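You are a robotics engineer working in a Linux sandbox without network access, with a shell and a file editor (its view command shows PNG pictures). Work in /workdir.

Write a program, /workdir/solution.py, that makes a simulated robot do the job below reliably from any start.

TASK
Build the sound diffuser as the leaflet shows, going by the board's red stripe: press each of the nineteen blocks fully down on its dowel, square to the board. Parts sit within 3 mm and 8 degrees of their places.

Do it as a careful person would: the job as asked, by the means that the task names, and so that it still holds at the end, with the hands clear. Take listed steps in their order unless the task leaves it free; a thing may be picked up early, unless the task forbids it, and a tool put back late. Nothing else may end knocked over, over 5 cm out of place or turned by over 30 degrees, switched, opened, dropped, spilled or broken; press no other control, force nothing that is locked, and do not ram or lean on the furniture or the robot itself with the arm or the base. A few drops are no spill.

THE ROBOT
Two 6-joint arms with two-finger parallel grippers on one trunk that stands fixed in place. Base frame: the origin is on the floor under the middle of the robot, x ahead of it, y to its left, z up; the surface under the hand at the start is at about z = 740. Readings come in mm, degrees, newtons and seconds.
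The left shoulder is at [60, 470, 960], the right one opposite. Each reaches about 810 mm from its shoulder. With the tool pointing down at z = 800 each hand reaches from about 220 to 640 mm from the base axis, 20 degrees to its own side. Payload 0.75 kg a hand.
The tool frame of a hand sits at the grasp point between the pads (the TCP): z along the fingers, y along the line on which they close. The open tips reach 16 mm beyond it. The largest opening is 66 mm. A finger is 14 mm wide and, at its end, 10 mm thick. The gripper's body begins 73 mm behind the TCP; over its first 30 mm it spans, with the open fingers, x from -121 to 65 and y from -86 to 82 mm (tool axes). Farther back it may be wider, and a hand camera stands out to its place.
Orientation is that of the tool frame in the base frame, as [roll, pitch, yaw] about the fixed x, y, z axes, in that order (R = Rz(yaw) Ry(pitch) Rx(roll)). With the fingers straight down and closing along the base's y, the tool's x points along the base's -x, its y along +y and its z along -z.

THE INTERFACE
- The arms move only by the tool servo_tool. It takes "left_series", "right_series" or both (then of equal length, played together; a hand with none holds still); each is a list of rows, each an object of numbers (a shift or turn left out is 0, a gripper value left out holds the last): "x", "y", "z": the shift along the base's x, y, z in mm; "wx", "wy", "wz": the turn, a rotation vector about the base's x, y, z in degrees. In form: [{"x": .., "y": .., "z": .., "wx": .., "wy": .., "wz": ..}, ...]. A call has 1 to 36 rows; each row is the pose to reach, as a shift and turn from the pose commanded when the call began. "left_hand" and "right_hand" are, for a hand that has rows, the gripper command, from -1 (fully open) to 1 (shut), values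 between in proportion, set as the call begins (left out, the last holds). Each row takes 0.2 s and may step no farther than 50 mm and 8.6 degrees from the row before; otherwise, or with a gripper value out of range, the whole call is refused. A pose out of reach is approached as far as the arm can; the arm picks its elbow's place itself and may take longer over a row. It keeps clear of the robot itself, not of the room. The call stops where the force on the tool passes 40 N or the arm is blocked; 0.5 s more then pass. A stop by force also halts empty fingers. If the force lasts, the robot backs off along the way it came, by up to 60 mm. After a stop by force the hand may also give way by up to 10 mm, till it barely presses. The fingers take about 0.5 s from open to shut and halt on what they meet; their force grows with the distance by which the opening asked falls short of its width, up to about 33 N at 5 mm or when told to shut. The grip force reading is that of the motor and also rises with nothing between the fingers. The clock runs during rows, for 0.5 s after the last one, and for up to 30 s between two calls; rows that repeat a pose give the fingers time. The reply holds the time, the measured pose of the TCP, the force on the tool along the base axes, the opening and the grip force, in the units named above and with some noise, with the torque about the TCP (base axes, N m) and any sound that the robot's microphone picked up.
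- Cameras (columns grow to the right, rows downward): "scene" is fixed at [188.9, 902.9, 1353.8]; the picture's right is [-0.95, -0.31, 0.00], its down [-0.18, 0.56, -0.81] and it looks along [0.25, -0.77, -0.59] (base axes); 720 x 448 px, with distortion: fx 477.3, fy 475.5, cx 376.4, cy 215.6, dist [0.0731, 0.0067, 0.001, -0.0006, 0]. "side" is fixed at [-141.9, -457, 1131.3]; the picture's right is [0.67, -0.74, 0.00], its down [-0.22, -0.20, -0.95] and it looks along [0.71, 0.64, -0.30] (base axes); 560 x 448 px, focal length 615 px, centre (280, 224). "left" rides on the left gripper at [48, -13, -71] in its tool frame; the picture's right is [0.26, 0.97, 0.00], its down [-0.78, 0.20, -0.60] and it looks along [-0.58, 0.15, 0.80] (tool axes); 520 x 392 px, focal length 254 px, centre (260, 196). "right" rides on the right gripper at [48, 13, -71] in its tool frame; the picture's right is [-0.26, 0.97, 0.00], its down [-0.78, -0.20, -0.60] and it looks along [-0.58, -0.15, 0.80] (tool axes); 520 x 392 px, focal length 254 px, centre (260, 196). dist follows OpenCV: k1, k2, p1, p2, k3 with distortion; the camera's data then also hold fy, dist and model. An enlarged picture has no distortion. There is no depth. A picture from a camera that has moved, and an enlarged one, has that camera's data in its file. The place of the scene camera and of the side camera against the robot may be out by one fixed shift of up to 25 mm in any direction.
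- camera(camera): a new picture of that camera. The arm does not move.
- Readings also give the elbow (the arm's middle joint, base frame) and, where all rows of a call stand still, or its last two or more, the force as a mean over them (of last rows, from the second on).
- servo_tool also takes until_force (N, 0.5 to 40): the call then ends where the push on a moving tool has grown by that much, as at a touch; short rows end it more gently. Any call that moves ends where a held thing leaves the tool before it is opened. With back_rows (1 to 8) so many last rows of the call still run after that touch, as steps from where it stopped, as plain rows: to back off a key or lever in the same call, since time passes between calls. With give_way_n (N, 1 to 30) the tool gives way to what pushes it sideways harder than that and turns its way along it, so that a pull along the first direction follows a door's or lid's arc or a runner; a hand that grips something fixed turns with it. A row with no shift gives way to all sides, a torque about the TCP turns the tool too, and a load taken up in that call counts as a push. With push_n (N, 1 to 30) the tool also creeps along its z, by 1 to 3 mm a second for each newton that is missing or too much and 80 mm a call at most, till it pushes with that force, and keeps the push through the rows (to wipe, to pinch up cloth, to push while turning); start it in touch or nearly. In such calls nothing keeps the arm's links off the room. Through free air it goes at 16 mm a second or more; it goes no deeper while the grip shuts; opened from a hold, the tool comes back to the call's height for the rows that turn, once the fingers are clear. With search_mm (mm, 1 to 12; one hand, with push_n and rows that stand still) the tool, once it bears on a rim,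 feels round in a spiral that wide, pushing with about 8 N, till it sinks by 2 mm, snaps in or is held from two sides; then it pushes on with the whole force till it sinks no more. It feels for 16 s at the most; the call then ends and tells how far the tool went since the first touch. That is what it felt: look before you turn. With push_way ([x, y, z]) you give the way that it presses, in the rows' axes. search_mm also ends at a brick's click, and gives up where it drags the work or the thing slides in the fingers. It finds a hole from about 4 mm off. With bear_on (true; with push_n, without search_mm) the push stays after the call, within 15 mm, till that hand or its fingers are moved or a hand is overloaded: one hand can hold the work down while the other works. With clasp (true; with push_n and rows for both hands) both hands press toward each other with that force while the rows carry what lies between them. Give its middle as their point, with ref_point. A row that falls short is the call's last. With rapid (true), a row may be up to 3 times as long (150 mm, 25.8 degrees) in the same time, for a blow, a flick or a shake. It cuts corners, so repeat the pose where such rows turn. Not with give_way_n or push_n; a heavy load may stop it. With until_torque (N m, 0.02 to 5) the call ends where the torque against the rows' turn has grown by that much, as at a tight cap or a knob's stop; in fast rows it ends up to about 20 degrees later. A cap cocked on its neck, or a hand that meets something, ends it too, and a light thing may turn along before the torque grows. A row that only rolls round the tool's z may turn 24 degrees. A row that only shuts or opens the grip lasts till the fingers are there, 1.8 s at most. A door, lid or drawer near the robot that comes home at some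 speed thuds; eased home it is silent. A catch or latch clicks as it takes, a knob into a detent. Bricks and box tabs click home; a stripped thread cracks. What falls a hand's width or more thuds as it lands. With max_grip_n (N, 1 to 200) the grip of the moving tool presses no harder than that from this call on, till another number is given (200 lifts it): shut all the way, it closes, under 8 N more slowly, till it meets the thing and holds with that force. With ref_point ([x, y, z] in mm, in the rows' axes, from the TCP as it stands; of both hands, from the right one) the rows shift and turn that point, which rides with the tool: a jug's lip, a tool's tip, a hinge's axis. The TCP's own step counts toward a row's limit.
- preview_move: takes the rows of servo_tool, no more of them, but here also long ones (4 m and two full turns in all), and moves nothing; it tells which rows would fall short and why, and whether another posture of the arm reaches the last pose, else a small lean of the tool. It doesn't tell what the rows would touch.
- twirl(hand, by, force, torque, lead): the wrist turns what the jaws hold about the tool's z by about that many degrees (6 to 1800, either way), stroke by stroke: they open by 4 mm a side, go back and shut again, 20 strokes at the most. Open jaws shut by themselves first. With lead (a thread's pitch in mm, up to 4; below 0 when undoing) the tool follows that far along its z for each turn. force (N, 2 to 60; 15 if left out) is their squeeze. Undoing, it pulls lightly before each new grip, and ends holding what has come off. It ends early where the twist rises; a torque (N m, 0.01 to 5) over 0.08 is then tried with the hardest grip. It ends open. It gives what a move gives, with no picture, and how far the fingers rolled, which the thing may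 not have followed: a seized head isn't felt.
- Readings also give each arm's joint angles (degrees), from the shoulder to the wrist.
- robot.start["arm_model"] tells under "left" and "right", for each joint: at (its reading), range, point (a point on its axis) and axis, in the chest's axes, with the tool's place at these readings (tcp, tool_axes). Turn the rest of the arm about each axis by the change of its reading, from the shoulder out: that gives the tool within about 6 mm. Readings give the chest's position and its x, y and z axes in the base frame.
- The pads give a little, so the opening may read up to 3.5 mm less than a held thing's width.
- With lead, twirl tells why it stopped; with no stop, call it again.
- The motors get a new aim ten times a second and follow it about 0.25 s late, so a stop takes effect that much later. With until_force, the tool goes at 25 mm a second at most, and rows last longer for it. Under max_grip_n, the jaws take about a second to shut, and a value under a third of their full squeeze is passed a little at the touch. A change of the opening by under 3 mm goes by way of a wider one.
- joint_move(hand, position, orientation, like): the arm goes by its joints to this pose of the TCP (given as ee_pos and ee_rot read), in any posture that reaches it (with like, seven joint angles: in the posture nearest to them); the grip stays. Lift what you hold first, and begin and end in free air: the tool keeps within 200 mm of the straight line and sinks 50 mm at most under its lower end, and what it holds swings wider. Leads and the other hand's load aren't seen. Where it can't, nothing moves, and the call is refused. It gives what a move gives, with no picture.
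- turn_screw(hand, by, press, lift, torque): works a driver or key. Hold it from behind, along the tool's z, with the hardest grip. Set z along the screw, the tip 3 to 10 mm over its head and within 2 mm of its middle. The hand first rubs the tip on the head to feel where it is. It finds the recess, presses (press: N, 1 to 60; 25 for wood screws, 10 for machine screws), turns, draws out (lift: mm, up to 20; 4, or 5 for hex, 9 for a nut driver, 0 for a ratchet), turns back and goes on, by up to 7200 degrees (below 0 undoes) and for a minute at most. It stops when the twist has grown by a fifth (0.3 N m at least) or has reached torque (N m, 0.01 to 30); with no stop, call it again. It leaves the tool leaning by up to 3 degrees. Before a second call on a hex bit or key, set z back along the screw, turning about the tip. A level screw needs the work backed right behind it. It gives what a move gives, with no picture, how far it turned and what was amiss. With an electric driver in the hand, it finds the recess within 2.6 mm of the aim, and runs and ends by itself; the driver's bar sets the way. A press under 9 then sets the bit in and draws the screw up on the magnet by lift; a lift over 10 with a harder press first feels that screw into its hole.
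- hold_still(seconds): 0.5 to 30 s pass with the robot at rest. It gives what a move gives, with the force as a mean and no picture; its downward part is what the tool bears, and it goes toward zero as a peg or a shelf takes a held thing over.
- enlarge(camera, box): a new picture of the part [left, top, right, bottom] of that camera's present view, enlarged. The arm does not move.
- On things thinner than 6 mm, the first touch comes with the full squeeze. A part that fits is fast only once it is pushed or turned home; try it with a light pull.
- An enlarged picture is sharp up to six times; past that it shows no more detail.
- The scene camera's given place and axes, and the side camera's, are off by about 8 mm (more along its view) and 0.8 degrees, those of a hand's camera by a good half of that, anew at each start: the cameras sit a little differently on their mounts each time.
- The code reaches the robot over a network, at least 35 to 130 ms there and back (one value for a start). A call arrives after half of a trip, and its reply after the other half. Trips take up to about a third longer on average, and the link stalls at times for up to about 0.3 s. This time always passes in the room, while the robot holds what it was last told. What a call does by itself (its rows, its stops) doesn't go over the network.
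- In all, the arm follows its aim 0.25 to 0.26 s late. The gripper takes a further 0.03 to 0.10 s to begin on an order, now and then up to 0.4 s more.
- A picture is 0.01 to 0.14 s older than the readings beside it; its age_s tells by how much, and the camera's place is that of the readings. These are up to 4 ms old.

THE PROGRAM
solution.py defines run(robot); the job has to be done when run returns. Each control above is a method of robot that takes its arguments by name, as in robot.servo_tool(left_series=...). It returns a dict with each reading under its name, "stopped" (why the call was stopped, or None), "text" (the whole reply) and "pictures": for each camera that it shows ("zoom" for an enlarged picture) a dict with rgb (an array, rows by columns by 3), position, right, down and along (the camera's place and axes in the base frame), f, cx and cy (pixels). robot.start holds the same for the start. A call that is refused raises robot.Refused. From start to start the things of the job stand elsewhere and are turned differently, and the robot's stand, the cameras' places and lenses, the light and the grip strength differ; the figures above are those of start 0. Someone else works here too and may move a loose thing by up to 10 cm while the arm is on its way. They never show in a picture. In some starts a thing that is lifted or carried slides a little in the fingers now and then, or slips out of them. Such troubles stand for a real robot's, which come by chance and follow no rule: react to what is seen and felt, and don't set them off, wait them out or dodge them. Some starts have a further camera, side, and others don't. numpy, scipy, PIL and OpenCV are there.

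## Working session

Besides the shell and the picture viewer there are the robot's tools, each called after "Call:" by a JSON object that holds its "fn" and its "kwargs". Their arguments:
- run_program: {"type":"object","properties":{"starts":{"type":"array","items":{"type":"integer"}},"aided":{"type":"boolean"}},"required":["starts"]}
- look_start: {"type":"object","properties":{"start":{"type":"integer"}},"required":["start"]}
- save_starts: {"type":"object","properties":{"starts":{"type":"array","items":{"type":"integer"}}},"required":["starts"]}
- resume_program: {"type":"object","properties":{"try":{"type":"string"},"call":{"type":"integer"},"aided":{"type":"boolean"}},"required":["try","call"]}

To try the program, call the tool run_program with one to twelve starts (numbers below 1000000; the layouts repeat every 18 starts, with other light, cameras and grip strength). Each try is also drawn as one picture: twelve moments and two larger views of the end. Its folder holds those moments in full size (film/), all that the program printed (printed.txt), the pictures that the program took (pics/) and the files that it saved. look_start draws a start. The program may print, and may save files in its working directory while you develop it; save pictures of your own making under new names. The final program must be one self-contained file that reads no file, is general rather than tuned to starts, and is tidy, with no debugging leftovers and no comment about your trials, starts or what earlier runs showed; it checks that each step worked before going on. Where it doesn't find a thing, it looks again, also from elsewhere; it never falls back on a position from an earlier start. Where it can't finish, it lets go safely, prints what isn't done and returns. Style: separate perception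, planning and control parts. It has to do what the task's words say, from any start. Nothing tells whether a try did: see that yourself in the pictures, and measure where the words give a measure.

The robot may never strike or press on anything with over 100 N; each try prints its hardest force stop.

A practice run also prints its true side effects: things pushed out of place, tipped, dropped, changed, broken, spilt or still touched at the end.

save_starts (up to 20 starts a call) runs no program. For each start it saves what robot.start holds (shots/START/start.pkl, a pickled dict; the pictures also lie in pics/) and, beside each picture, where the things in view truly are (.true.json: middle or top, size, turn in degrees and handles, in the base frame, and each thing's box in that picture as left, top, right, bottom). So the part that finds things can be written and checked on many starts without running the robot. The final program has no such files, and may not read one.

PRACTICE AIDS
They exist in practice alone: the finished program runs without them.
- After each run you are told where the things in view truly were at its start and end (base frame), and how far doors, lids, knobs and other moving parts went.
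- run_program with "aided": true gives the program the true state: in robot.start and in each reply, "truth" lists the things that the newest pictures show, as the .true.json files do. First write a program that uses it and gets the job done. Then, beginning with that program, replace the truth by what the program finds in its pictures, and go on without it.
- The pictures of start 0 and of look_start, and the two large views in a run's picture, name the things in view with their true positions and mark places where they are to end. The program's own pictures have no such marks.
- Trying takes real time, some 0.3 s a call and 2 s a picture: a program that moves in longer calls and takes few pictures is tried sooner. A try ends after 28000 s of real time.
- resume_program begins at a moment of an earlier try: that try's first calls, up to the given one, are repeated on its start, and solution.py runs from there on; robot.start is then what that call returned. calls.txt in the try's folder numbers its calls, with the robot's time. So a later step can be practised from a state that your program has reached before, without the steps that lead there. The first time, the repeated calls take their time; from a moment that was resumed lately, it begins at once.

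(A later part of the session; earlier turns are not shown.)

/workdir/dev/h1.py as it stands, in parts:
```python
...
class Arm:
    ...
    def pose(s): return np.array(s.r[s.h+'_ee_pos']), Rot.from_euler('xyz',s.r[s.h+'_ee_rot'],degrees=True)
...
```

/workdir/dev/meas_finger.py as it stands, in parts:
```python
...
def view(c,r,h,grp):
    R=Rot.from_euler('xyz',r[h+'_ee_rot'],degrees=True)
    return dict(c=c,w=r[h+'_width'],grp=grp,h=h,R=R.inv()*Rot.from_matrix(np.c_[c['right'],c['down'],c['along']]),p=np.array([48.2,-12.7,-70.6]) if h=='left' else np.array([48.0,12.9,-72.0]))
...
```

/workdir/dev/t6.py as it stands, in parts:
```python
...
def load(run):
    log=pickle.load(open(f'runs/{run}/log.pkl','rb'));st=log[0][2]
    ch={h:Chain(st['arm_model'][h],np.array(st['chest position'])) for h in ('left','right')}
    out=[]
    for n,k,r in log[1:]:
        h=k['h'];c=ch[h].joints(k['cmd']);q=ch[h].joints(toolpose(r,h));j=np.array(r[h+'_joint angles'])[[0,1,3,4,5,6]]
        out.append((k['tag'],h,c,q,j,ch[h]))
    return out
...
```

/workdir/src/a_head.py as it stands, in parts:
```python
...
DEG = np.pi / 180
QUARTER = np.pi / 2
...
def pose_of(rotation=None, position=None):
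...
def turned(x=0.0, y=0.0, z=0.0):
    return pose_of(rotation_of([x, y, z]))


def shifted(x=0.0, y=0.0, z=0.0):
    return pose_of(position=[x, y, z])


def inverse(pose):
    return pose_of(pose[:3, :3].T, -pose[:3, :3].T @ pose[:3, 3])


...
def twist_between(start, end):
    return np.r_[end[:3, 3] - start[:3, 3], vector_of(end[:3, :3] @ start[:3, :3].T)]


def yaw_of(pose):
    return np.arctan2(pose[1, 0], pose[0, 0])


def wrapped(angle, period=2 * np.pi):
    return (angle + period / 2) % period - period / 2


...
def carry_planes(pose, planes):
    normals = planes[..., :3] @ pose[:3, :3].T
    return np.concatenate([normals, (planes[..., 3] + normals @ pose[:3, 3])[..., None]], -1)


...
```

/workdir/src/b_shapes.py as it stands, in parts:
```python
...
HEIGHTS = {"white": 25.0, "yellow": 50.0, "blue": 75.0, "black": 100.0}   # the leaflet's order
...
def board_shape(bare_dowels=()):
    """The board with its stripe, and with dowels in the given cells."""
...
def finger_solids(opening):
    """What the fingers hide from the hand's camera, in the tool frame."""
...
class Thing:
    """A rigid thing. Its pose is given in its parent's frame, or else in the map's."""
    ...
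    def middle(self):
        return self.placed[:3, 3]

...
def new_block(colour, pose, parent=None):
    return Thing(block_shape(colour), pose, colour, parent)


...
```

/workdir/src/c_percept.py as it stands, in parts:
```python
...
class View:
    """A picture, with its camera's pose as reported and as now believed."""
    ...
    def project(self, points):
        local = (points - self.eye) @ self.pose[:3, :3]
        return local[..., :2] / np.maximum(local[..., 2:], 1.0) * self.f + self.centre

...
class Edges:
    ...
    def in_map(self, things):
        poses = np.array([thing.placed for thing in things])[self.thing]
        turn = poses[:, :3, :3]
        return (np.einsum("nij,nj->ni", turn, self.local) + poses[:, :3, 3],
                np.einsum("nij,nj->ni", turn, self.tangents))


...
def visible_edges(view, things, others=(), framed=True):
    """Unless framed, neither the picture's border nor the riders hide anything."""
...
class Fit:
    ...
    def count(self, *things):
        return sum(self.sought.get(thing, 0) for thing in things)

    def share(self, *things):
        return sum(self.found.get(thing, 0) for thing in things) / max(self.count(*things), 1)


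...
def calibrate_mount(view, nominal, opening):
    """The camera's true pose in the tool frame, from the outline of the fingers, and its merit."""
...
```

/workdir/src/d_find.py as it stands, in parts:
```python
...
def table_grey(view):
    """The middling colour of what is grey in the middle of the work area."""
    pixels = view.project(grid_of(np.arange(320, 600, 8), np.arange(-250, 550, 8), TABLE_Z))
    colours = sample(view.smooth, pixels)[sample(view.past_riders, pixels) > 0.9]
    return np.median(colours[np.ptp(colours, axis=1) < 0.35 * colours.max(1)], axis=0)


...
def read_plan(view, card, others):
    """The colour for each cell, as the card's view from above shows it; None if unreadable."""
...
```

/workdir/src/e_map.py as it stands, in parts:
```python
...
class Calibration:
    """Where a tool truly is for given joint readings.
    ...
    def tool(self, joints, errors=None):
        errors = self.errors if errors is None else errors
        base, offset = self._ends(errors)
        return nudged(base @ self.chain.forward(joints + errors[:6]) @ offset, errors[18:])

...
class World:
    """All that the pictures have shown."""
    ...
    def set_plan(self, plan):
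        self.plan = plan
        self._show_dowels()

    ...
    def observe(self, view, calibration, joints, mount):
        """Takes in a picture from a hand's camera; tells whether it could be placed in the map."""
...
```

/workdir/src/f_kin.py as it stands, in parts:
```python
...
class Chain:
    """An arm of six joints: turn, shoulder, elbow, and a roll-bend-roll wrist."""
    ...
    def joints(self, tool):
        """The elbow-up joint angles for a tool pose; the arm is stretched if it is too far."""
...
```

```bash
cd /workdir && cat src/e_map.py src/f_kin.py src/h_control.py
```

```text
# ======================================================================================
# Perception: the map, and where the hands truly are in it
# ======================================================================================

class Calibration:
    """Where a tool truly is for given joint readings.

    The unknowns are the zero of each joint, the offsets of the tool and of the shoulder,
    and a small rest that holds only near the posture of the last picture.
    """

    REST = spread(0.6, 0.6, 0.15, 0.15)
    PRIOR = np.r_[np.array([1, 1, 1, 2.5, 2.5, 4]) * DEG, spread(4, 4, 0.6, 0.6), spread(4, 4, 0.4, 0.4), REST]
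    size = len(PRIOR)

    def __init__(self, chain):
        self.chain = chain
        self.errors = np.zeros(self.size)
        self.last_joints = np.zeros(6)

    def adjust(self, step):
        self.errors = self.errors + step

    def _ends(self, errors):
        shoulder = shifted(*self.chain.shoulder)
        return nudged(shoulder, errors[12:18]) @ inverse(shoulder), nudged(np.eye(4), errors[6:12])

    def tool(self, joints, errors=None):
        errors = self.errors if errors is None else errors
        base, offset = self._ends(errors)
        return nudged(base @ self.chain.forward(joints + errors[:6]) @ offset, errors[18:])

    def reading_for(self, tool):
        """The joint readings at which the tool truly has this pose."""
        base, offset = self._ends(self.errors)
        return self.chain.joints(inverse(base) @ nudged(tool, -self.errors[18:]) @ inverse(offset)) - self.errors[:6]

    def slopes(self, joints, mount):
        """The camera's twist for a small change of each unknown."""
        here = self.tool(joints) @ mount
        return np.array([twist_between(here, self.tool(joints, self.errors + step) @ mount) / 1e-4
                         for step in np.eye(self.size) * 1e-4]).T

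    def fade(self, joints):
        """Forgets the rest as far as the arm has moved; gives what is kept and the new doubt."""
        kept = np.exp(-0.1 - np.linalg.norm(joints - self.last_joints) / (30 * DEG))
        self.last_joints = joints
        scale = np.r_[np.ones(18), np.full(6, kept)]
        self.errors = self.errors * scale
        drift = np.r_[np.full(6, 0.01 * DEG), spread(0.03, 0.03, 0.005, 0.005), spread(0.03, 0.03)]
        return scale, np.r_[drift, self.REST * np.sqrt(1 - kept ** 2)]


class Belief:
    """One covariance for the poses of all things and the calibrations of both arms."""

    def __init__(self):
        self.members, self.covariance = [], np.zeros((0, 0))

    def rows(self, *members):
        first = dict(zip(self.members, np.cumsum([0] + [member.size for member in self.members])))
        return np.array([first[member] + k for member in members for k in range(member.size)], int)

    def add(self, member, sigma):
        self.members.append(member)
        self.covariance = np.pad(self.covariance, (0, member.size))
        self.loosen(member, sigma)

    def drop(self, member):
        rows = self.rows(member)
        self.covariance = np.delete(np.delete(self.covariance, rows, 0), rows, 1)
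        self.members.remove(member)

    def loosen(self, member, sigma, scale=1.0):
        rows = self.rows(member)
        self.covariance[rows] *= np.reshape(scale, (-1, 1))
        self.covariance[:, rows] *= scale
        self.covariance[rows, rows] += sigma ** 2

    def prior(self, calibration, slopes, things):
        """How the camera and the things hang on all unknowns, and their covariance."""
        matrix = np.zeros((6 + 6 * len(things), len(self.covariance)))
        matrix[:6, self.rows(calibration)] = slopes
        matrix[np.arange(6, len(matrix)), self.rows(*things)] = 1
        return matrix, matrix @ self.covariance @ matrix.T

    def update(self, matrix, prior, fit):
        gain = np.linalg.solve(prior, matrix @ self.covariance).T
        step = gain @ fit.step
        self.covariance = self.covariance - gain @ (prior - fit.covariance) @ gain.T
        self.covariance = (self.covariance + self.covariance.T) / 2
        for member in self.members:
            member.adjust(step[self.rows(member)])


class World:
    """All that the pictures have shown."""

    UNKNOWN = ON_TABLE + spread(60, yaw=30)

    def __init__(self, calibrations):
        self.belief = Belief()
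        for calibration in calibrations:
            self.belief.add(calibration, calibration.PRIOR)
        self.board = self.leaflet = self.plan = None
        self.loose, self.seated = [], {}
        self.fit = Fit({}, {}, None, None)      # of the last picture
        self.board_lost = False
        self.bare = np.zeros((len(WORK_Y), len(WORK_X)), bool)      # seen to be table
        self.strange = np.zeros_like(self.bare)                     # seen to be something else

    @property
    def blocks(self):
        return self.loose + list(self.seated.values())

    @property
    def things(self):
        return [thing for thing in (self.board, self.leaflet) if thing] + self.blocks

    def lacking(self, colour):
        """How many blocks of a colour are neither on the table nor on the board."""
        return COUNTS[colour] - sum(block.colour == colour for block in self.blocks)

    def open_cells(self, colour):
        return [cell for cell in self.plan if self.plan[cell] == colour and cell not in self.seated]

    def confirms(self, *things, points=25):
        """Did the last picture show these things where they are believed to be?"""
        return self.fit.count(*things) >= points and self.fit.share(*things) > 0.6

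    def set_plan(self, plan):
        self.plan = plan
        self._show_dowels()

    def _show_dowels(self):
        self.board.shape = board_shape(tuple(cell for cell in self.plan if cell not in self.seated))

    def add_loose(self, block, sigma=UNKNOWN):
        self.loose.append(block)
        self.belief.add(block, sigma)

    def add_seated(self, cell):
        self.seated[cell] = new_block(self.plan[cell], seat_pose(cell, self.plan[cell]), self.board)
        self.belief.add(self.seated[cell], spread(0.7, 3, 1.5, 3))
        self._show_dowels()

    def remove(self, block):
        self.belief.drop(block)
        self.loose = [other for other in self.loose if other is not block]
        self.seated = {cell: other for cell, other in self.seated.items() if other is not block}
        if self.plan:
            self._show_dowels()

    def board_touched(self):
        self.belief.loosen(self.board, spread(1.5, yaw=0.7))

    def observe(self, view, calibration, joints, mount):
        """Takes in a picture from a hand's camera; tells whether it could be placed in the map."""
        scale, doubt = calibration.fade(joints)
        self.belief.loosen(calibration, doubt, scale)
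        view.pose = anchor = calibration.tool(joints) @ mount
        slopes = calibration.slopes(joints, mount)
        self.fit = Fit({}, {}, None, None)
        if self.board is None:
            self.board = find_board(view, spread(8, 8, 3, 0.1))
            if self.board is None:
                return False
            self.belief.add(self.board, self.UNKNOWN)
        things = [t for t in self.things if view.inside(view.project(carry(t.placed, t.shape.points))).any()]
        if self.board not in things:
            things.insert(0, self.board)
        for thing in things:
            self.belief.loosen(thing, spread(0.15, 0.2, 0.2, 0.4) if thing.parent else spread(0.3, yaw=0.25))
        priors = {thing: thing.pose for thing in self.things}

        def fitted(things, reaches):
            matrix, prior = self.belief.prior(calibration, slopes, things)
            others = [thing for thing in self.things if thing not in things]
            poses = [anchor] + [priors.setdefault(thing, thing.pose) for thing in things]
            return matrix, prior, refine(view, things, prior, others, reaches, poses)

        unsure = self._aim(view, things, self.belief.prior(calibration, slopes, things)[1])
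        *_, fit = fitted(things, (11, 7, 4, 2) if unsure else (7, 4, 2))
        placed = not unsure or (fit.count(*things) > 60 and fit.share(*things) > 0.55)
        if placed:
            things = self._revise(view, things, fit, priors, anchor if not unsure else view.pose)
            matrix, prior, self.fit = fitted(things, (4, 2))
        for thing, pose in priors.items():
            thing.pose = pose
        if placed:
            self.belief.update(matrix, prior, self.fit)
            calibration.errors[18:] += twist_between(calibration.tool(joints), view.pose @ inverse(mount))
            self._note_table(view)
        return placed

    @staticmethod
    def _aim(view, things, prior):
        """Searches for the camera's aim if it is in doubt against the things."""
        sigma = np.sqrt(np.diag(np.linalg.inv(np.linalg.inv(prior)[:6, :6])))
        doubt = 3 * (sigma[3:].max() + sigma[:3].max() / 300) / DEG
        if doubt > 1.8:
            aim_camera(view, things, min(doubt, 12))
        return doubt > 1.8

    def _revise(self, view, things, fit, priors, camera):
        """Follows things that have been moved and takes in new ones; gives those to be fitted."""
        weak = [t for t in things if t.parent is None and fit.count(t) >= 20 and fit.share(t) < 0.55]
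        seated = list(self.seated.values())
        if fit.count(self.board, *seated) >= 30:
            self.board_lost = fit.share(self.board, *seated) < 0.5
        if self.board_lost:
            view.pose = camera
            for thing in [self.board] + seated:
                thing.pose = priors[thing]
            if follow_board(view, self.board, seated, self.loose):
                self.board_lost, priors[self.board] = False, self.board.pose
                self.belief.loosen(self.board, self.UNKNOWN)
        weak = [thing for thing in weak if thing is not self.board]
        for thing in weak:
            thing.pose = priors[thing]
        fresh = self._discover(view, [thing for thing in self.things if thing not in weak])
        for block in [thing for thing in weak if thing.colour]:
            seen, coloured = colour_share(view, block, self.things)
            if (seen > 0.4 and coloured < 0.6) or not stands_free(block, fresh):
                self.remove(block)
        for block in fresh:
            self._take_in(block, fit)
        if self.leaflet is None:
            self.leaflet = find_leaflet(view, self.board, self.blocks)
            if self.leaflet:
                self.belief.add(self.leaflet, spread(60, 1, 0.7, 30))
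                fresh.append(self.leaflet)
        left_out = weak + ([self.board] + seated) * self.board_lost
        return [thing for thing in things + fresh if thing in self.things and thing not in left_out]

    def _discover(self, view, known):
        fresh = []
        for colour in reversed(HEIGHTS):
            fresh += find_blocks(view, colour, STANDING, known + fresh)
        return fresh

    def _take_in(self, block, fit):
        """One block too many is a known one that has been moved, if one is near and unseen."""
        def distance(other):
            return np.linalg.norm(other.middle - block.middle)

        twins = [other for other in self.loose
                 if other.colour == block.colour and fit.share(other) < 0.55 and distance(other) < 140]
        if self.lacking(block.colour) <= 0 and twins:
            self.remove(min(twins, key=distance))
        self.add_loose(block)

    def _note_table(self, view):
        """Notes where the table shows bare, and where something that is not of the kit."""
        grid = grid_of(WORK_X, WORK_Y, TABLE_Z)
        pixels = view.project(grid)
        steep = np.linalg.norm(grid[..., :2] - view.eye[:2], axis=2) < 1.3 * (view.eye[2] - TABLE_Z)
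        seen = (sample(cv2.erode(view.past(self.things), disc(3)), pixels) > 0.9) & steep
        bare = cv2.morphologyEx(sample(view.colours["table"], pixels), cv2.MORPH_OPEN, disc(3)) > 0.9
        self.bare |= seen & bare
        self.strange |= seen & ~bare

# ======================================================================================
# Planning: the arm's kinematics
# ======================================================================================

TOOL_DOWN = turned(y=np.pi)


class Chain:
    """An arm of six joints: turn, shoulder, elbow, and a roll-bend-roll wrist."""

    def __init__(self, model, chest):
        shoulder, elbow, wrist = (np.array(model["point"][k]) for k in (1, 3, 5))
        self.shoulder = shoulder + chest
        self.upper = np.linalg.norm(elbow - shoulder)
        self.fore = np.linalg.norm(wrist - elbow)
        self.hand = np.linalg.norm(np.array(model["tcp"]) - wrist)
        forearm = (wrist - elbow) / self.fore
        bend = np.arccos(forearm @ (elbow - shoulder) / self.upper)
        self.crank = model["at"][3] * DEG - bend
        self.limits = np.array([model["range"][k] for k in (0, 1, 3, 4, 5, 6)]) * DEG

    def frames(self, joints):
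        """The frame at each joint after its turn, and the tool's."""
        elbow = self.upper * np.array([np.sin(self.crank), 0, np.cos(self.crank)])
        links = [self.shoulder, np.zeros(3), elbow, np.zeros(3), [0, 0, self.fore], np.zeros(3)]
        pose, frames = np.eye(4), []
        for link, axis, angle in zip(links, (2, 1, 1, 2, 1, 2), joints):
            pose = pose @ pose_of(rotation_of(np.eye(3)[axis] * angle), link)
            frames.append(pose)
        return frames + [pose @ shifted(z=self.hand)]

    def forward(self, joints):
        return self.frames(joints)[-1]

    def jacobian(self, joints):
        """The tool's twist for a small turn of each joint."""
        *frames, tool = self.frames(joints)
        axes = np.array([frame[:3, axis] for frame, axis in zip(frames, (2, 1, 1, 2, 1, 2))])
        arms = tool[:3, 3] - np.array([frame[:3, 3] for frame in frames])
        return np.c_[np.cross(axes, arms), axes].T

    def wrist(self, tool):
        return tool[:3, 3] - self.hand * tool[:3, 2] - self.shoulder

    def joints(self, tool):
        """The elbow-up joint angles for a tool pose; the arm is stretched if it is too far."""
        x, y, z = self.wrist(tool)
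        a, b = self.upper, self.fore
        bend = np.arccos(np.clip((x * x + y * y + z * z - a * a - b * b) / (2 * a * b), -1, 1))
        upper = np.arctan2(np.hypot(x, y), z) - np.arctan2(b * np.sin(bend), a + b * np.cos(bend))
        turn = np.arctan2(y, x)
        r = (rotation_of([0, 0, turn]) @ rotation_of([0, upper + bend, 0])).T @ tool[:3, :3]
        return np.array([turn, upper - self.crank, bend + self.crank, np.arctan2(r[1, 2], r[0, 2]),
                         np.arccos(np.clip(r[2, 2], -1, 1)), np.arctan2(r[2, 1], -r[2, 0])])

    def slack(self, tool):
        """By about how many mm the pose lies inside the range that the arm works well in."""
        joints = self.joints(tool)
        stretch = self.upper + self.fore - 12 - np.linalg.norm(self.wrist(tool))
        room = min((joints - self.limits[:, 0]).min(), (self.limits[:, 1] - joints).min()) - 8 * DEG
        return min(stretch, 300 * room, 300 * (joints[4] - 22 * DEG), 300 * (75 * DEG - abs(joints[3])))


# ======================================================================================
# Control
# ======================================================================================

ROW_KEYS = ("x", "y", "z", "wx", "wy", "wz")
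ROW_UNITS = np.array([1, 1, 1, DEG, DEG, DEG])
JOINT_STIFFNESS = np.array([280.0, 280.0, 280.0, 40.0, 40.0, 40.0]) * 1000    # N mm per radian


class Arm:
    """One arm. Aims are true tool poses in the map; the joints' lag is allowed for."""

    def __init__(self, robot, side):
        self.robot, self.side = robot, side
        self.chain = Chain(robot.start["arm_model"][side], np.array(robot.start["chest position"]))
        self.calibration = Calibration(self.chain)
        self._take(robot.start)
        self.command = self.reading
        self.aim = self.joints
        self.heading = np.zeros(6)          # the way that each joint went last
        self.extra_lag = np.zeros((2, 6))   # learnt, going down and going up
        self.stopped = None
        self.mount = None                   # the camera's pose in the tool frame
        self.load = None                    # the block in the fingers, in the tool frame

    def _take(self, reply):
        side = self.side
        turn = Rotation.from_euler("xyz", reply[side + "_ee_rot"], degrees=True).as_matrix()
        self.reading = pose_of(turn, reply[side + "_ee_pos"])
        self.joints = self.chain.joints(self.reading)
        self.opening = reply[side + "_width"]
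        self.force = np.array(reply[side + "_contact_force"])
        self.reply = reply

    @property
    def tool(self):
        return self.calibration.tool(self.joints)

    def _usual_lag(self, joints, heading):
        """By how much each joint stays behind its command: sag plus friction."""
        lever = -self.chain.jacobian(joints)[2] / 400
        sag = -lever * [0, 0.9, 0.65, 0.8, 0.8, 0]
        friction = np.array([0.24, 0.12 + 0.62 * abs(lever[1]), 0.55, 0.27, 0.38, 0.25])
        return (sag + heading * friction) * DEG

    def _lag(self, joints, heading):
        return self._usual_lag(joints, heading) + np.where(heading > 0, *self.extra_lag[::-1])

    def _send(self, poses, **options):
        """Plays commanded poses as rows; tells whether all of them were reached."""
        rows, last = [], self.command
        for pose in poses:
            twist = twist_between(last, pose)
            count = int(max(np.linalg.norm(twist[:3]) / 48, np.linalg.norm(twist[3:]) / (8.3 * DEG))) + 1
            rows += [nudged(last, twist * (k + 1) / count) for k in range(count)]
            last = pose
        self.stopped = None
        while rows and not self.stopped:
            batch = list(itertools.takewhile(
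                lambda row: np.linalg.norm(twist_between(self.command, row)[3:]) < 170 * DEG, rows[:36]))
            series = [dict(zip(ROW_KEYS, map(float, twist_between(self.command, row) / ROW_UNITS)))
                      for row in batch]
            reply = self.robot.servo_tool(**{self.side + "_series": series}, **options)
            self._take(reply)
            self.command, rows = batch[-1], rows[len(batch):]
            if reply["stopped"] or "out of reach" in reply["text"]:
                self.stopped = reply["stopped"] or "out of reach"
                self.command, self.aim = self.reading, self.joints
        return not self.stopped

    def follow(self, path, push=0.0, **options):
        """Goes through tool poses, one a row, and bears down with so many newtons at the end."""
        start, commands = self.joints, []
        previous = start
        for k, pose in enumerate(path):
            aim = self.calibration.reading_for(pose)
            moving = np.abs(aim - previous) > 0.03 * DEG
            self.heading = np.where(moving, np.sign(aim - previous), self.heading)
            previous = np.where(moving, aim, previous)
            lean = -self.chain.jacobian(aim)[2] * push * (k + 1) / len(path) / JOINT_STIFFNESS
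            commands.append(self.chain.forward(aim + self._lag(aim, self.heading) + lean))
        self.aim = aim
        self._start = start
        return self._send(commands, **options)

    def _learn_lag(self):
        """After a slow move in free air: notes how far each joint that moved stayed behind."""
        lag = self.chain.joints(self.command) - self.joints - self._usual_lag(self.aim, self.heading)
        moved = (self.joints - self._start) * self.heading > 0.05 * DEG
        for way, row in zip((-1, 1), self.extra_lag):
            mine = self.heading == way
            short = mine & ~moved & ((lag - row) * way > 0)
            row += np.where(mine & moved, 0.7, np.where(short, 1.0, 0.0)) * (lag - row)

    def glide(self, goal, step=12.0, **options):
        """Goes straight to the goal, slowing down at the end."""
        start = self.tool
        twist = twist_between(start, goal)
        count = int(max(np.linalg.norm(twist[:3]) / step, np.linalg.norm(twist[3:]) / (4 * DEG)) * 1.5) + 2
        shares = np.sin(np.arange(1, count + 1) / count * np.pi / 2)
        return self.follow([nudged(start, twist * share) for share in shares], **options)

    def settle(self, goal, step=12.0):
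        """Glides to a goal in free air and learns from how it arrives."""
        arrived = self.glide(goal, step)
        if arrived:
            self._learn_lag()
        return arrived

    def sweep(self, goal):
        """A long move: the wrist swings about the shoulder and the tool turns by its joints."""
        chain = self.chain
        ends = self.joints, self.calibration.reading_for(goal)
        start = self.tool
        span = max(np.linalg.norm(goal[:3, 3] - start[:3, 3]) / 30, np.abs(ends[1] - ends[0]).max() / (5.5 * DEG))
        count = int(span * 1.4) + 2
        path = []
        for share in (1 - np.cos(np.arange(1, count + 1) / count * np.pi)) / 2:
            pose = self.calibration.tool(ends[0] + share * (ends[1] - ends[0]))
            pose[2, 3] = start[2, 3] + share * (goal[2, 3] - start[2, 3])
            path.append(pose)
        return self.follow(path)

    def set_opening(self, opening, rows=1):
        value = float(np.clip(1 - 2 * opening / FULL_OPENING, -1, 1))
        return self._send([self.command] * rows, **{self.side + "_hand": value})

    def picture(self, box=None):
        """A view from the hand's camera, posed as the calibration believes."""
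        if box is None:
            view = View(self.robot.camera(camera=self.side)["pictures"][self.side])
        else:
            view = View(self.robot.enlarge(camera=self.side, box=[int(v) for v in box])["pictures"]["zoom"])
        view.pose = self.tool @ self.mount
        view.riders = carry_planes(inverse(self.mount), finger_solids(self.opening))
        return view
```

```bash
cd /workdir && cat dev/lib.py dev/rec.py dev/e4.py dev/e5.py dev/e3.py dev/t3.py dev/t10.py; ls shots/0 shots/0/pics; ls runs/007_start5 runs/006_start3
```

```text
import glob,pickle,json,time,sys
for _f in sorted(glob.glob('/workdir/src/[a-z]_*.py')): exec(compile(open(_f).read(),_f,'exec'))
np.set_printoptions(precision=2,suppress=True,linewidth=200)
PLAN_=["BWK-Y","-YWBK","KB-YW","W-YKB","Y-BW-"]
CELLS=tuple((c-2,2-r) for r in range(5) for c in range(5) if PLAN_[r][c]!='-')
def toolpose(r,h): return pose_of(Rotation.from_euler('xyz',r[h+'_ee_rot'],degrees=True).as_matrix(),r[h+'_ee_pos'])
def draw(view,things,others=(),scale=1):
    im=cv2.resize(view.rgb.astype(np.uint8),None,fx=scale,fy=scale,interpolation=cv2.INTER_CUBIC)
    if things:
        e=visible_edges(view,things,others)
        if len(e.thing):
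            for p in view.project(e.in_map(things)[0]):
                x,y=np.round((p+.5)*scale-.5).astype(int); im[y,x]=(0,255,0); im[y-1,x]=(0,255,0)
    return im
def save(ims,nc,fn='v/t.png'):
    h=max(i.shape[0] for i in ims);w=max(i.shape[1] for i in ims)
    W=np.zeros((h*((len(ims)+nc-1)//nc),w*nc,3),np.uint8)
    for k,i in enumerate(ims): W[k//nc*h:k//nc*h+i.shape[0],k%nc*w:k%nc*w+i.shape[1]]=i
    cv2.imwrite(fn,W[...,::-1])
COL={'short':'white','medium':'yellow','long':'blue'}
def truth_things(th):
    out=[]
    for t in th:
        c=t['centre']
        if 'board' in t['name']: out.insert(0,Thing(board_shape(CELLS),shifted(c[0],c[1],740)@turned(z=t['yaw']*DEG),spread(.4,0,0,.4)))
        else:
            col=COL.get(t['name'].split()[0],'black'); out.append(Thing(block_shape(col),shifted(c[0],c[1],740+HEIGHTS[col]/2)@turned(z=t['yaw']*DEG),spread(.4,0,0,.5),col))
    return out
def start_truth(s):
    th={}
    for c in ['scene','left','right','side']:
        for t in json.load(open(f'/workdir/shots/{s}/pics/000_{c}.true.json'))['things']: th[(t['name'],tuple(t['centre']))]=t
    return list(th.values())
import pickle as _pickle
class Rec:
    def __init__(s,robot):
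        s._r=robot; s.start=robot.start; s.Refused=robot.Refused; s.log=[('start',{},robot.start)]
    def __getattr__(s,n):
        f=getattr(s._r,n)
        def g(**k):
            r=f(**k); s.log.append((n,k,r)); return r
        return g
    def save(s):
        _pickle.dump(s.log,open('log.pkl','wb'))
PLAN_=["BWK-Y","-YWBK","KB-YW","W-YKB","Y-BW-"]
CELLS=tuple((c-2,2-r) for r in range(5) for c in range(5) if PLAN_[r][c]!='-')
COL={'short':'white','medium':'yellow','long':'blue'}
np.set_printoptions(precision=2,suppress=True,linewidth=200)
def draw(view,things,others=(),im=None):
    if im is None: im=view.rgb.astype(np.uint8)
    e=visible_edges(view,things,others)
    if len(e.thing):
        for p in view.project(e.in_map(things)[0]):
            x,y=np.round(p).astype(int); im[y,x]=(0,255,0)
    return im
def main(robot):
    th=[]
    for t in robot.start['truth']:
        c=t['centre']
        if 'board' in t['name']: th.insert(0,Thing(board_shape(CELLS),shifted(c[0],c[1],740)@turned(z=t['yaw']*DEG),spread(1,0,0,.4)))
        else:
            col=COL[t['name'].split()[0]]; th.append(Thing(block_shape(col),shifted(c[0],c[1],740+HEIGHTS[col]/2)@turned(z=t['yaw']*DEG),spread(1,0,0,1),col))
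    board=th[0];L=Arm(robot,'left');R=Arm(robot,'right');N=[0]
    for a in (L,R):
        v=View(robot.start['pictures'][a.side]);a.mount,_=calibrate_mount(v,inverse(a.reading)@v.reported,a.opening)
    def look(a):
        v=a.picture();im=None
        if a.load is not None:
            P=v.pose;v.pose=a.mount;p0=a.load.pose
            f=refine(v,[a.load],spread(),reaches=(10,6,3,2));im=draw(v,[a.load]);v.pose=P
            print('  held',twist_between(p0,a.load.pose)/ROW_UNITS,round(f.share(),2),f.sigma(0)/ROW_UNITS)
            v.riders=np.concatenate([v.riders,carry_planes(inverse(a.mount),a.load.solids)])
        sg=a.calibration.doubt(a.joints,a.mount);P=v.pose
        aim_camera(v,th,min(10,3*sg[3:].max()/DEG+sg[:3].max()*.5+1))
        f=refine(v,th,sg*1.5,reaches=(10,6,3,2) if sg[:3].max()>2 else (5,3,2),anchor=P)
        a.calibration.learn(a.joints,a.mount,v.pose,f.covariance[:6,:6]);N[0]+=1
        print('  look',N[0],twist_between(P,v.pose)/ROW_UNITS,round(f.share(),2),f.sought.sum())
        cv2.imwrite('look%03d.png'%N[0],draw(v,th,im=im)[...,::-1])
    def err(a,T,tag=''): print(tag,'err',twist_between(T,a.tool)/ROW_UNITS,'F',a.force,a.stopped,[l for l in a.reply['text'].split('\n') if 'sound' in l or 'hear' in l])
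    R.sweep(shifted(330,-400,1020)@TOOL_DOWN)
    b=board.pose[:3,3]
    for dx,dy,z,yaw,t in ((0,0,960,0,20),(-30,60,900,-60,0),(-30,0,900,70,0),(-50,120,920,0,-15)):
        L.sweep(shifted(b[0]+dx,b[1]+dy,z)@turned(z=yaw*DEG)@turned(y=t*DEG)@TOOL_DOWN);look(L)
    todo=[t for t in th if t.colour in('white','yellow') and t.pose[1,3]>b[1]];todo.sort(key=lambda t:HEIGHTS[t.colour])
    for blk,cell,off in zip(todo,[(-1,2),(0,1),(-1,1),(1,0),(0,-1)],[(0,0),(1.5,0),(0,0),(0,2.5),(-2,-2)]):
        h=HEIGHTS[blk.colour];depth=15 if h<30 else 18
        grip=shifted(z=h/2-depth+TIP_Z)@TOOL_DOWN
        def G():
            y=yaw_of(blk.pose);return blk.pose@turned(z=wrapped(y,np.pi/2)-y)@grip
        L.set_opening(50)
        L.sweep(shifted(z=890-G()[2,3])@G());look(L)
        L.settle(shifted(z=35)@G());look(L);err(L,shifted(z=35)@G())
        L.settle(G(),6);err(L,G(),'grasp')
        y=yaw_of(blk.pose);P=blk.pose@turned(z=wrapped(y,np.pi/2)-y)
        L.load=Thing(block_shape(blk.colour),inverse(L.tool)@P,spread(3,3,4,4),blk.colour);th.remove(blk)
        L.set_opening(0,3);print('opening',L.opening,L.reply['left_finger_force'])
        L.glide(shifted(z=880-L.tool[2,3]+h)@L.tool,20);look(L)
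        def Q(z):
            y=yaw_of(board.pose);return board.pose@shifted(*(cell_centre(cell)+off),BOARD_TOP+h/2+z)@turned(z=wrapped(y,np.pi/2)-y)@inverse(L.load.pose)
        L.sweep(shifted(z=L.tool[2,3]-Q(0)[2,3])@Q(0))
        for z in (50,32,22,17):
            L.settle(Q(z),10 if z>40 else 4);err(L,Q(z),'at%d'%z);look(L);err(L,Q(z),'   ')
        for z in (14,11,8,5,2,0,-4,-8,-14,-20,-28):
            L.follow([Q(z+1),Q(z)]);print('z',z,end=' ');err(L,Q(0))
            if L.stopped: break
        look(L);err(L,Q(0),'pressed')
        L.follow([Q(-4),Q(0)]);err(L,Q(0),'relaxed')
        L.set_opening(42);L.load=None
        blk.parent=board;blk.pose=shifted(*cell_centre(cell),BOARD_TOP+h/2);blk.sigma=spread(1,3,2,3);th.append(blk)
        board.shape=board_shape(tuple(c for c in CELLS if c not in [cell]+done));done.append(cell)
        L.glide(shifted(z=40)@L.tool);look(L)
        print('placed',twist_between(shifted(*cell_centre(cell),BOARD_TOP+h/2),blk.pose)/ROW_UNITS,'board',board.pose[:3,3],yaw_of(board.pose)/DEG)
        L.glide(shifted(z=890-L.tool[2,3])@L.tool,20)
done=[]
def run(robot):
    robot=Rec(robot)
    try: main(robot)
    finally: robot.save()
    print('\n'*3000)
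def toolpose(r,h): return pose_of(Rotation.from_euler('xyz',r[h+'_ee_rot'],degrees=True).as_matrix(),r[h+'_ee_pos'])
class A:
    def __init__(s,robot,h):
        s.robot=robot;s.h=h;s.ch=Chain(robot.start['arm_model'][h],np.array([0,0,960.]));s.cmd=toolpose(robot.start,h)
    def go(s,T):
        s.r=s.robot.joint_move(hand=s.h,position=T[:3,3].tolist(),orientation=Rotation.from_matrix(T[:3,:3]).as_euler('xyz',degrees=True).tolist());s.cmd=T
        s.robot.log[-1][1].update(cmd=T,tag='jm',h=s.h)
    def path(s,Q,tag):
        P=[s.ch.forward(q) for q in Q]
        rows=[dict(zip(['x','y','z','wx','wy','wz'],map(float,twist_between(s.cmd,p)/[1,1,1,DEG,DEG,DEG]))) for p in P]
        s.r=s.robot.servo_tool(**{s.h+'_series':rows});s.cmd=P[-1]
        s.robot.log[-1][1].update(cmd=s.cmd,tag=tag,h=s.h)
    def ramp(s,q,n,tag):
        q0=s.ch.joints(s.cmd); s.path([q0+(q-q0)*np.sin((k+1)/n*np.pi/2) for k in range(n)],tag)
def main(robot):
    L=A(robot,'left');R=A(robot,'right')
    R.go(shifted(330,-400,1020)@TOOL_DOWN)
    L.go(shifted(330,400,1020)@TOOL_DOWN)
    for a,ps in ((L,[(300,450,920,0,0),(400,300,920,60,0),(440,100,920,-40,0),(480,30,930,0,-20),(330,0,920,30,0)]),(R,[(330,-300,940,0,0),(380,-60,920,30,0)])):
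        for k,(x,y,z,yaw,t) in enumerate(ps):
            T=shifted(x,y,z)@turned(z=yaw*DEG)@turned(y=t*DEG)@TOOL_DOWN
            a.go(T);q=a.ch.joints(T)
            for sg in ((1,1,1,1,1,1),(1,-1,1,-1,1,-1)):
                sg=np.array(sg)*DEG
                for n in (10,4):
                    a.ramp(q+2*sg,n,'ramp%d'%n);a.ramp(q-2*sg,n,'ramp%d'%n)
            if k in (1,2) and a is L:
                sg=np.array((1,-1,1,-1,1,-1))*DEG
                for i in range(1,15): a.ramp(q+(-2+.2*i)*sg,2,'stair')
            amp=np.array([.5,1.3,1.,.6,.8,.6])*DEG
            for n,rep in ((16,1),(16,2)):
                a.ramp(q+2*sg,4,'pre')
                a.path([q+amp*(1-i/n)*(-1)**(i//rep) for i in range(1,n+1)],'dither%d'%rep);sg=-sg
        a.go(shifted(330,400 if a is L else -400,1020)@TOOL_DOWN)
def run(robot):
    robot=Rec(robot)
    try: main(robot)
    finally: robot.save()
    print('\n'*3000)
def toolpose(r,h): return pose_of(Rotation.from_euler('xyz',r[h+'_ee_rot'],degrees=True).as_matrix(),r[h+'_ee_pos'])
class A:
    def __init__(s,robot,h):
        s.robot=robot;s.h=h;s.ch=Chain(robot.start['arm_model'][h],np.array([0,0,960.]));s.cmd=toolpose(robot.start,h)
    def go(s,T):
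        s.r=s.robot.joint_move(hand=s.h,position=T[:3,3].tolist(),orientation=Rotation.from_matrix(T[:3,:3]).as_euler('xyz',degrees=True).tolist());s.cmd=T
        s.robot.log[-1][1]['cmd']=T
    def goq(s,q):
        q0=s.ch.joints(s.cmd);T=s.ch.forward(q);n=int(max(abs(q-q0).max()/(5*DEG),np.linalg.norm((T-s.cmd)[:3,3])/30,abs(q-q0).sum()/(8*DEG)))+1
        P=[s.ch.forward(q0+(q-q0)*i/n) for i in range(1,n+1)]
        while P:
            rows=[dict(zip(['x','y','z','wx','wy','wz'],map(float,twist_between(s.cmd,p)/[1,1,1,DEG,DEG,DEG]))) for p in P[:18]]
            s.r=s.robot.servo_tool(**{s.h+'_series':rows});s.cmd=P[:18][-1];P=P[18:]
            s.robot.log[-1][1]['cmd']=s.cmd
def main(robot):
    rng=np.random.default_rng(1)
    b=np.array([t for t in robot.start['truth'] if 'board' in t['name']][0]['centre'])
    L=A(robot,'left');R=A(robot,'right')
    R.go(shifted(330,-400,1020)@TOOL_DOWN)
    L.go(shifted(330,400,1020)@TOOL_DOWN)
    for a,n,lo,hi in ((R,10,[300,-200,900],[450,-30,930]),(L,26,[290,-30,890],[b[0]+40,480,930])):
        while n:
            T=shifted(*rng.uniform(lo,hi))@turned(z=rng.uniform(-110,110)*DEG)@turned(y=rng.uniform(-25,15)*DEG)@TOOL_DOWN
            if a.ch.slack(T)<0 or abs(a.ch.joints(T)[5])>150*DEG: continue
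            n-=1
            a.goq(a.ch.joints(T)); robot.camera(camera=a.h)
            if n%5==0:
                q=a.ch.joints(T)
                for sg in (1,-1):
                    a.goq(q+sg*2.5*DEG);a.goq(q);robot.camera(camera=a.h)
        if a is R: R.go(shifted(330,-400,1020)@TOOL_DOWN)
def run(robot):
    robot=Rec(robot)
    try: main(robot)
    finally: robot.save()
    print('\n'*3000)
exec(open('dev/lib.py').read())
from scipy.optimize import least_squares
out=pickle.load(open('dev/err.pkl','rb'))
S=np.array([1,1,1,DEG,DEG,DEG])
for s in (3,8):
  r0=pickle.load(open(f'shots/{s}/start.pkl','rb'))
  for h in ('left','right'):
    ch=Chain(r0['arm_model'][h],np.array([0,0,960.]))
    D=[d for d in out[s] if d['h']==h and d['share']>.7 and d['sig'][:3].max()<.7]
    def pred(x,d):
        q=d['q'];fr=ch.frames(q);J=ch.jacobian(q)
        g=np.array([0,np.sin(q[1]+ch.crank),np.sin(q[1]+q[2]),J[2,3]/200,J[2,4]/200,0])
        dq=x[:6]*DEG+np.array([0,x[18]*g[1]+x[19]*g[2],x[20]*g[2],x[21]*g[3],x[21]*g[4],0])*DEG
        return shifted(*ch.shoulder)@nudged(np.eye(4),x[12:18]*S)@shifted(*-ch.shoulder)@ch.forward(q+dq)@nudged(np.eye(4),x[6:12]*S)
    for name,sg in (('joints',[3]*6+[1e-3]*16),('j+tool',[3]*6+[10,10,10,1e-3,1e-3,1e-3]+[1e-3]*10),('j+tool6+base',[3]*6+[10,10,10,1,1,1]+[10,10,10,1,1,1]+[1e-3]*4),('all',[3]*6+[10,10,10,1,1,1]+[10,10,10,1,1,1]+[1]*4)):
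        sg=np.array(sg)
        f=lambda x:np.array([twist_between(pred(x,d),d['true'])/S for d in D])
        r=least_squares(lambda x:np.r_[(f(x)/[.5,.5,.5,.2,.2,.2]).ravel(),x/sg],np.zeros(22),x_scale=sg)
        print(s,h,len(D),name,np.sqrt((f(r.x)**2).mean(0)),'\n     ',r.x.round(1))
# lag model
for s in (3,8):
    L=pickle.load(open(f'runs/006_start{s}/log.pkl','rb'));r0=L[0][2];h='left';ch=Chain(r0['arm_model'][h],np.array([0,0,960.]))
    prev=None;rows=[]
    for n,k,r in L[1:]:
        if 'cmd' in k and (h+'_series' in k):
            qc=ch.joints(k['cmd']);q=ch.joints(toolpose(r,h))
            if prev is not None:
                tau=ch.jacobian(q).T@np.r_[np.array(r[h+'_contact_force'])/1000,r[h+'_wrist_torque']]
                rows.append(np.r_[qc-prev,qc-q,tau,q])
            prev=qc
    R=np.array(rows)
    for j in range(6):
        mv,lag,tau=R[:,j],R[:,6+j],R[:,12+j];p=mv>2*DEG;m=mv<-2*DEG
        k=np.polyfit(lag,tau,1)
        print(s,j,'lag+ %.2f±%.2f lag- %.2f±%.2f'%(lag[p].mean()/DEG,lag[p].std()/DEG,lag[m].mean()/DEG,lag[m].std()/DEG),'tau+ %.2f±%.2f tau- %.2f±%.2f'%(tau[p].mean(),tau[p].std(),tau[m].mean(),tau[m].std()),'K',k,np.std(tau-np.polyval(k,lag)).round(2))
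exec(open('dev/lib.py').read())
from collections import defaultdict
S=defaultdict(list)
for s,h,P,m in pickle.load(open('dev/startposes.pkl','rb')):
    r=pickle.load(open(f'shots/{s}/start.pkl','rb'));v=View(r['pictures'][h]);v.pose=P
    v.riders=carry_planes(inverse(m),finger_solids(66));th=truth_things(start_truth(s))
    g=np.stack(np.meshgrid(np.arange(320,600,8.),np.arange(-250,550,8.),[740.]),-1).reshape(-1,3)
    px=v.project(g);ok=v.inside(px)&(sample(v.rider_mask(),px)<.1);c=sample(v.rgb,px[ok]);c=c[np.ptp(c,axis=1)<.35*c.max(1)]
    grey=np.median(c,0)
    sol=np.concatenate([t.solids for t in th]+[carry_planes(v.pose,v.riders)])
    def add(name,p):
        p=np.array(p,float);px=v.project(p);ok=v.inside(px,6)&~blocked(v.eye,p+3*unit(v.eye-p),sol,0).any(1)&(sample(v.rider_mask(),px)<.01)
        if ok.sum(): S[name]+=list(sample(cv2.GaussianBlur(v.rgb,(0,0),1),px[ok])/grey)
    S['table']+=list(c[::10]/grey)
    fl=np.stack(np.meshgrid(np.arange(150,225,8.),np.arange(-250,550,8.),[740.]),-1).reshape(-1,3);add('floor',fl)
    for t in th:
        if t.colour:
            H=HEIGHTS[t.colour]/2
            add(t.colour+' top',carry(t.pose,[(x,y,H) for x in(-9,0,9) for y in (-9,0,9)]))
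            add(t.colour+' side',carry(t.pose,[(x,y,z) for x,y in((17,0),(-17,0),(0,17),(0,-17)) for z in (-H/2,0,H/2)]))
        else:
            add('board',carry(t.pose,[(x,y,18) for x in np.arange(-90,91,36) for y in np.arange(-50,95,36)]))
            add('red',carry(t.pose,[(x,-96.5,18) for x in np.arange(-50,51,10)]))
for k,a in sorted(S.items()):
    a=np.array(a)+1e-3;q=[2,10,50,90,98]
    print(k.ljust(12),len(a),'v',np.percentile(a.max(1),q),'g/r',np.percentile(a[:,1]/a[:,0],q),'b/r',np.percentile(a[:,2]/a[:,0],q))
log=pickle.load(open('runs/007_start5/log.pkl','rb'))
for n,k,r in log:
    if n=='camera':
        c=r['pictures']['left']['rgb'][:150].reshape(-1,3).astype(float);c=c[(np.ptp(c,axis=1)<.15*c.max(1))&(c.max(1)>70)];print(np.median(c,0).astype(int),end='')
shots/0:
pics
start.pkl

shots/0/pics:
000_left.json
000_left.png
000_left.true.json
000_right.json
000_right.png
000_right.true.json
000_scene.json
000_scene.png
000_scene.true.json
000_side.json
000_side.png
000_side.true.json
runs/006_start3:
calls.txt
film
film.png
log.pkl
pics
printed.txt
solution.py

runs/007_start5:
calls.txt
film
film.png
log.pkl
look001.png
look002.png
look003.png
look004.png
look005.png
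look006.png
look007.png
look008.png
look009.png
look010.png
look011.png
look012.png
look013.png
look014.png
look015.png
look016.png
look017.png
look018.png
look019.png
look020.png
look021.png
look022.png
look023.png
look024.png
look025.png
look026.png
look027.png
look028.png
look029.png
look030.png
look031.png
look032.png
look033.png
look034.png
look035.png
look036.png
look037.png
look038.png
look039.png
look040.png
look041.png
look042.png
look043.png
look044.png
look045.png
look046.png
look047.png
look048.png
look049.png
pics
printed.txt
solution.py
```

View /workdir/start0/pics/000_scene.png

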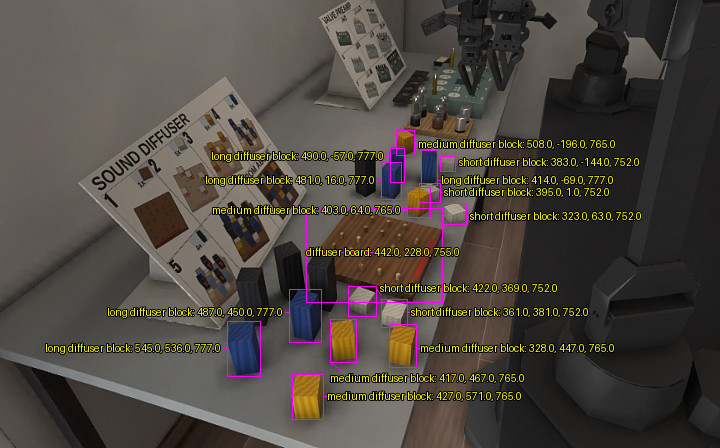

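View /workdir/start0/pics/000_left.png

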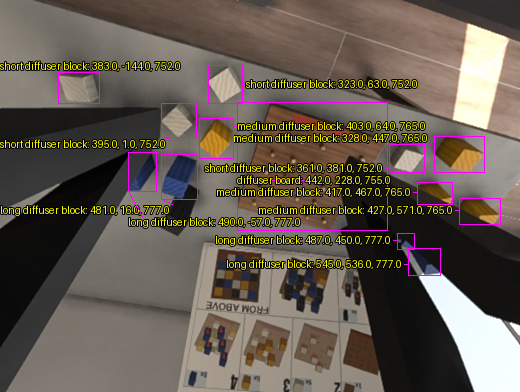

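```bash
cd /workdir && cat > dev/lib.py <<'EOF'
import glob,pickle,json,time,sys
for _f in sorted(glob.glob('/workdir/src/[a-z]_*.py')): exec(compile(open(_f).read(),_f,'exec'))
np.set_printoptions(precision=2,suppress=True,linewidth=200)
PLAN_=["BWK-Y","-YWBK","KB-YW","W-YKB","Y-BW-"]
NAMES_={'W':'white','Y':'yellow','B':'blue','K':'black'}
TRUE_PLAN={(c-2,2-r):NAMES_[PLAN_[r][c]] for r in range(5) for c in range(5) if PLAN_[r][c]!='-'}
def toolpose(r,h): return pose_of(Rotation.from_euler('xyz',r[h+'_ee_rot'],degrees=True).as_matrix(),r[h+'_ee_pos'])
def draw(view,things,others=(),scale=1,im=None,col=(0,255,0)):
    if im is None: im=cv2.resize(view.rgb.astype(np.uint8),None,fx=scale,fy=scale,interpolation=cv2.INTER_CUBIC)
    if things:
        e=visible_edges(view,things,others)
        if len(e.thing):
            for p in view.project(e.in_map(things)[0]):
                x,y=np.round((p+.5)*scale-.5).astype(int); im[y,x]=col
                if scale>1: im[y-1,x]=col
    return im
def save(ims,nc,fn='v/t.png'):
    h=max(i.shape[0] for i in ims);w=max(i.shape[1] for i in ims)
    W=np.zeros((h*((len(ims)+nc-1)//nc),w*nc,3),np.uint8)
    for k,i in enumerate(ims): W[k//nc*h:k//nc*h+i.shape[0],k%nc*w:k%nc*w+i.shape[1]]=i
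    cv2.imwrite(fn,W[...,::-1])
COL={'short':'white','medium':'yellow','long':'blue'}
def truth_things(th):
    out=[]
    for t in th:
        c=t['centre']
        if 'board' in t['name']: out.insert(0,Thing(board_shape(tuple(TRUE_PLAN)),shifted(c[0],c[1],740)@turned(z=t['yaw']*DEG)))
        else:
            col=COL.get(t['name'].split()[0],'black'); out.append(new_block(col,shifted(c[0],c[1],740+HEIGHTS[col]/2)@turned(z=t['yaw']*DEG)))
    return out
def start_truth(s):
    th={}
    for c in ['scene','left','right','side']:
        try:
            for t in json.load(open(f'/workdir/shots/{s}/pics/000_{c}.true.json'))['things']: th[(t['name'],tuple(t['centre']))]=t
        except FileNotFoundError: pass
    return list(th.values())
def compare(world,truth):
    "errors of the map against the truth, after aligning the boards"
    M=truth[0].pose@inverse(world.board.pose); out=[]
    for b in world.loose:
        p=M@b.pose; c=[t for t in truth if t.colour==b.colour]
        if not c: out.append((b.colour,p[:2,3].round(0))); continue
        t=min(c,key=lambda t:np.linalg.norm(t.middle-p[:3,3]))
        out.append((b.colour,(p[:2,3]-t.middle[:2]).round(1),round(wrapped(yaw_of(p)-yaw_of(t.pose),QUARTER)/DEG,1)))
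    return twist_between(truth[0].pose,world.board.pose)/[1,1,1,DEG,DEG,DEG],out
EOF
cat > dev/t11.py <<'EOF'
exec(open('dev/lib.py').read())
run,s=sys.argv[1],int(sys.argv[2])
L=pickle.load(open(f'runs/{run}_start{s}/log.pkl','rb'));r0=L[0][2]
ch={h:Chain(r0['arm_model'][h],np.array(r0['chest position'])) for h in('left','right')}
cal={h:Calibration(ch[h]) for h in ch};W=World(cal.values());mount={};grey={}
for h in ch:
    v=View(r0['pictures'][h]);mount[h],m=calibrate_mount(v,inverse(toolpose(r0,h))@v.reported,r0[h+'_width']);print(h,'mount merit',m)
last=r0;ims=[];n=0
def look(h,pic,r):
    global n
    t0=time.time();v=View(pic);q=ch[h].joints(toolpose(r,h));v.pose=cal[h].tool(q)@mount[h]
    v.riders=carry_planes(inverse(mount[h]),finger_solids(r[h+'_width']))
    if h not in grey: grey[h]=table_grey(v)
    v.grey=grey[h];P=v.pose
    ok=W.observe(v,cal[h],q,mount[h])
    if W.leaflet and not W.plan:
        p=read_plan(v,W.leaflet,W.blocks)
        if p: W.set_plan(p);print('PLAN',p==TRUE_PLAN)
    print(n,h,ok,'%.1fs'%(time.time()-t0),twist_between(P,v.pose)/[1,1,1,DEG,DEG,DEG],W.fit.count(*W.things),round(W.fit.share(*W.things),2),[sum(b.colour==c for b in W.loose) for c in HEIGHTS],W.leaflet is not None,W.board_lost);n+=1
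    ims.append(draw(v,W.things))
for h in ch: look(h,r0['pictures'][h],r0)
for name,k,r in L[1:]:
    if name=='camera':
        if k['camera'] in ch: look(k['camera'],r['pictures'][k['camera']],last)
    elif 'left_ee_pos' in r: last=r
e,o=compare(W,truth_things(start_truth(s)));print(e)
for x in o: print(x)
for i in range(0,len(ims),9): save(ims[i:i+9],3,'v/t%d.png'%(i//9))
cv2.imwrite('v/grid.png',np.dstack([W.bare*120,W.bare*120,W.strange*255]).astype(np.uint8))
EOF
python3 dev/t11.py 006 3
```

```text
left mount merit 0.6025641025641025
right mount merit 0.8653846153846154
0 left False 0.1s [0. 0. 0. 0. 0. 0.] 0 0.0 [0, 0, 0, 0] False False
1 right False 0.1s [0. 0. 0. 0. 0. 0.] 0 0.0 [0, 0, 0, 0] False False
2 right False 0.1s [0. 0. 0. 0. 0. 0.] 0 0.0 [0, 0, 0, 0] False False
3 right False 0.1s [0. 0. 0. 0. 0. 0.] 0 0.0 [0, 0, 0, 0] False False
4 right False 0.1s [0. 0. 0. 0. 0. 0.] 0 0.0 [0, 0, 0, 0] False False
5 right False 0.1s [0. 0. 0. 0. 0. 0.] 0 0.0 [0, 0, 0, 0] False FalseTraceback (most recent call last):
  File "/workdir/dev/t11.py", line 24, in <module>
    if k['camera'] in ch: look(k['camera'],r['pictures'][k['camera']],last)
                          ~~~~^^^^^^^^^^^^^^^^^^^^^^^^^^^^^^^^^^^^^^^^^^^^^
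  File "/workdir/dev/t11.py", line 15, in look
    ok=W.observe(v,cal[h],q,mount[h])
  File "/workdir/src/e_map.py", line 188, in observe
    things = self._revise(view, things, fit, priors, anchor if not unsure else view.pose)
  File "/workdir/src/e_map.py", line 235, in _revise
    left_out = weak + ([self.board] + seated) * self.board_lost
                      ~~~~~~~~~~~~~~~~~~~~~~~~^~~~~~~~~~~~~~~~~
TypeError: can't multiply sequence by non-int of type 'numpy.bool'
```

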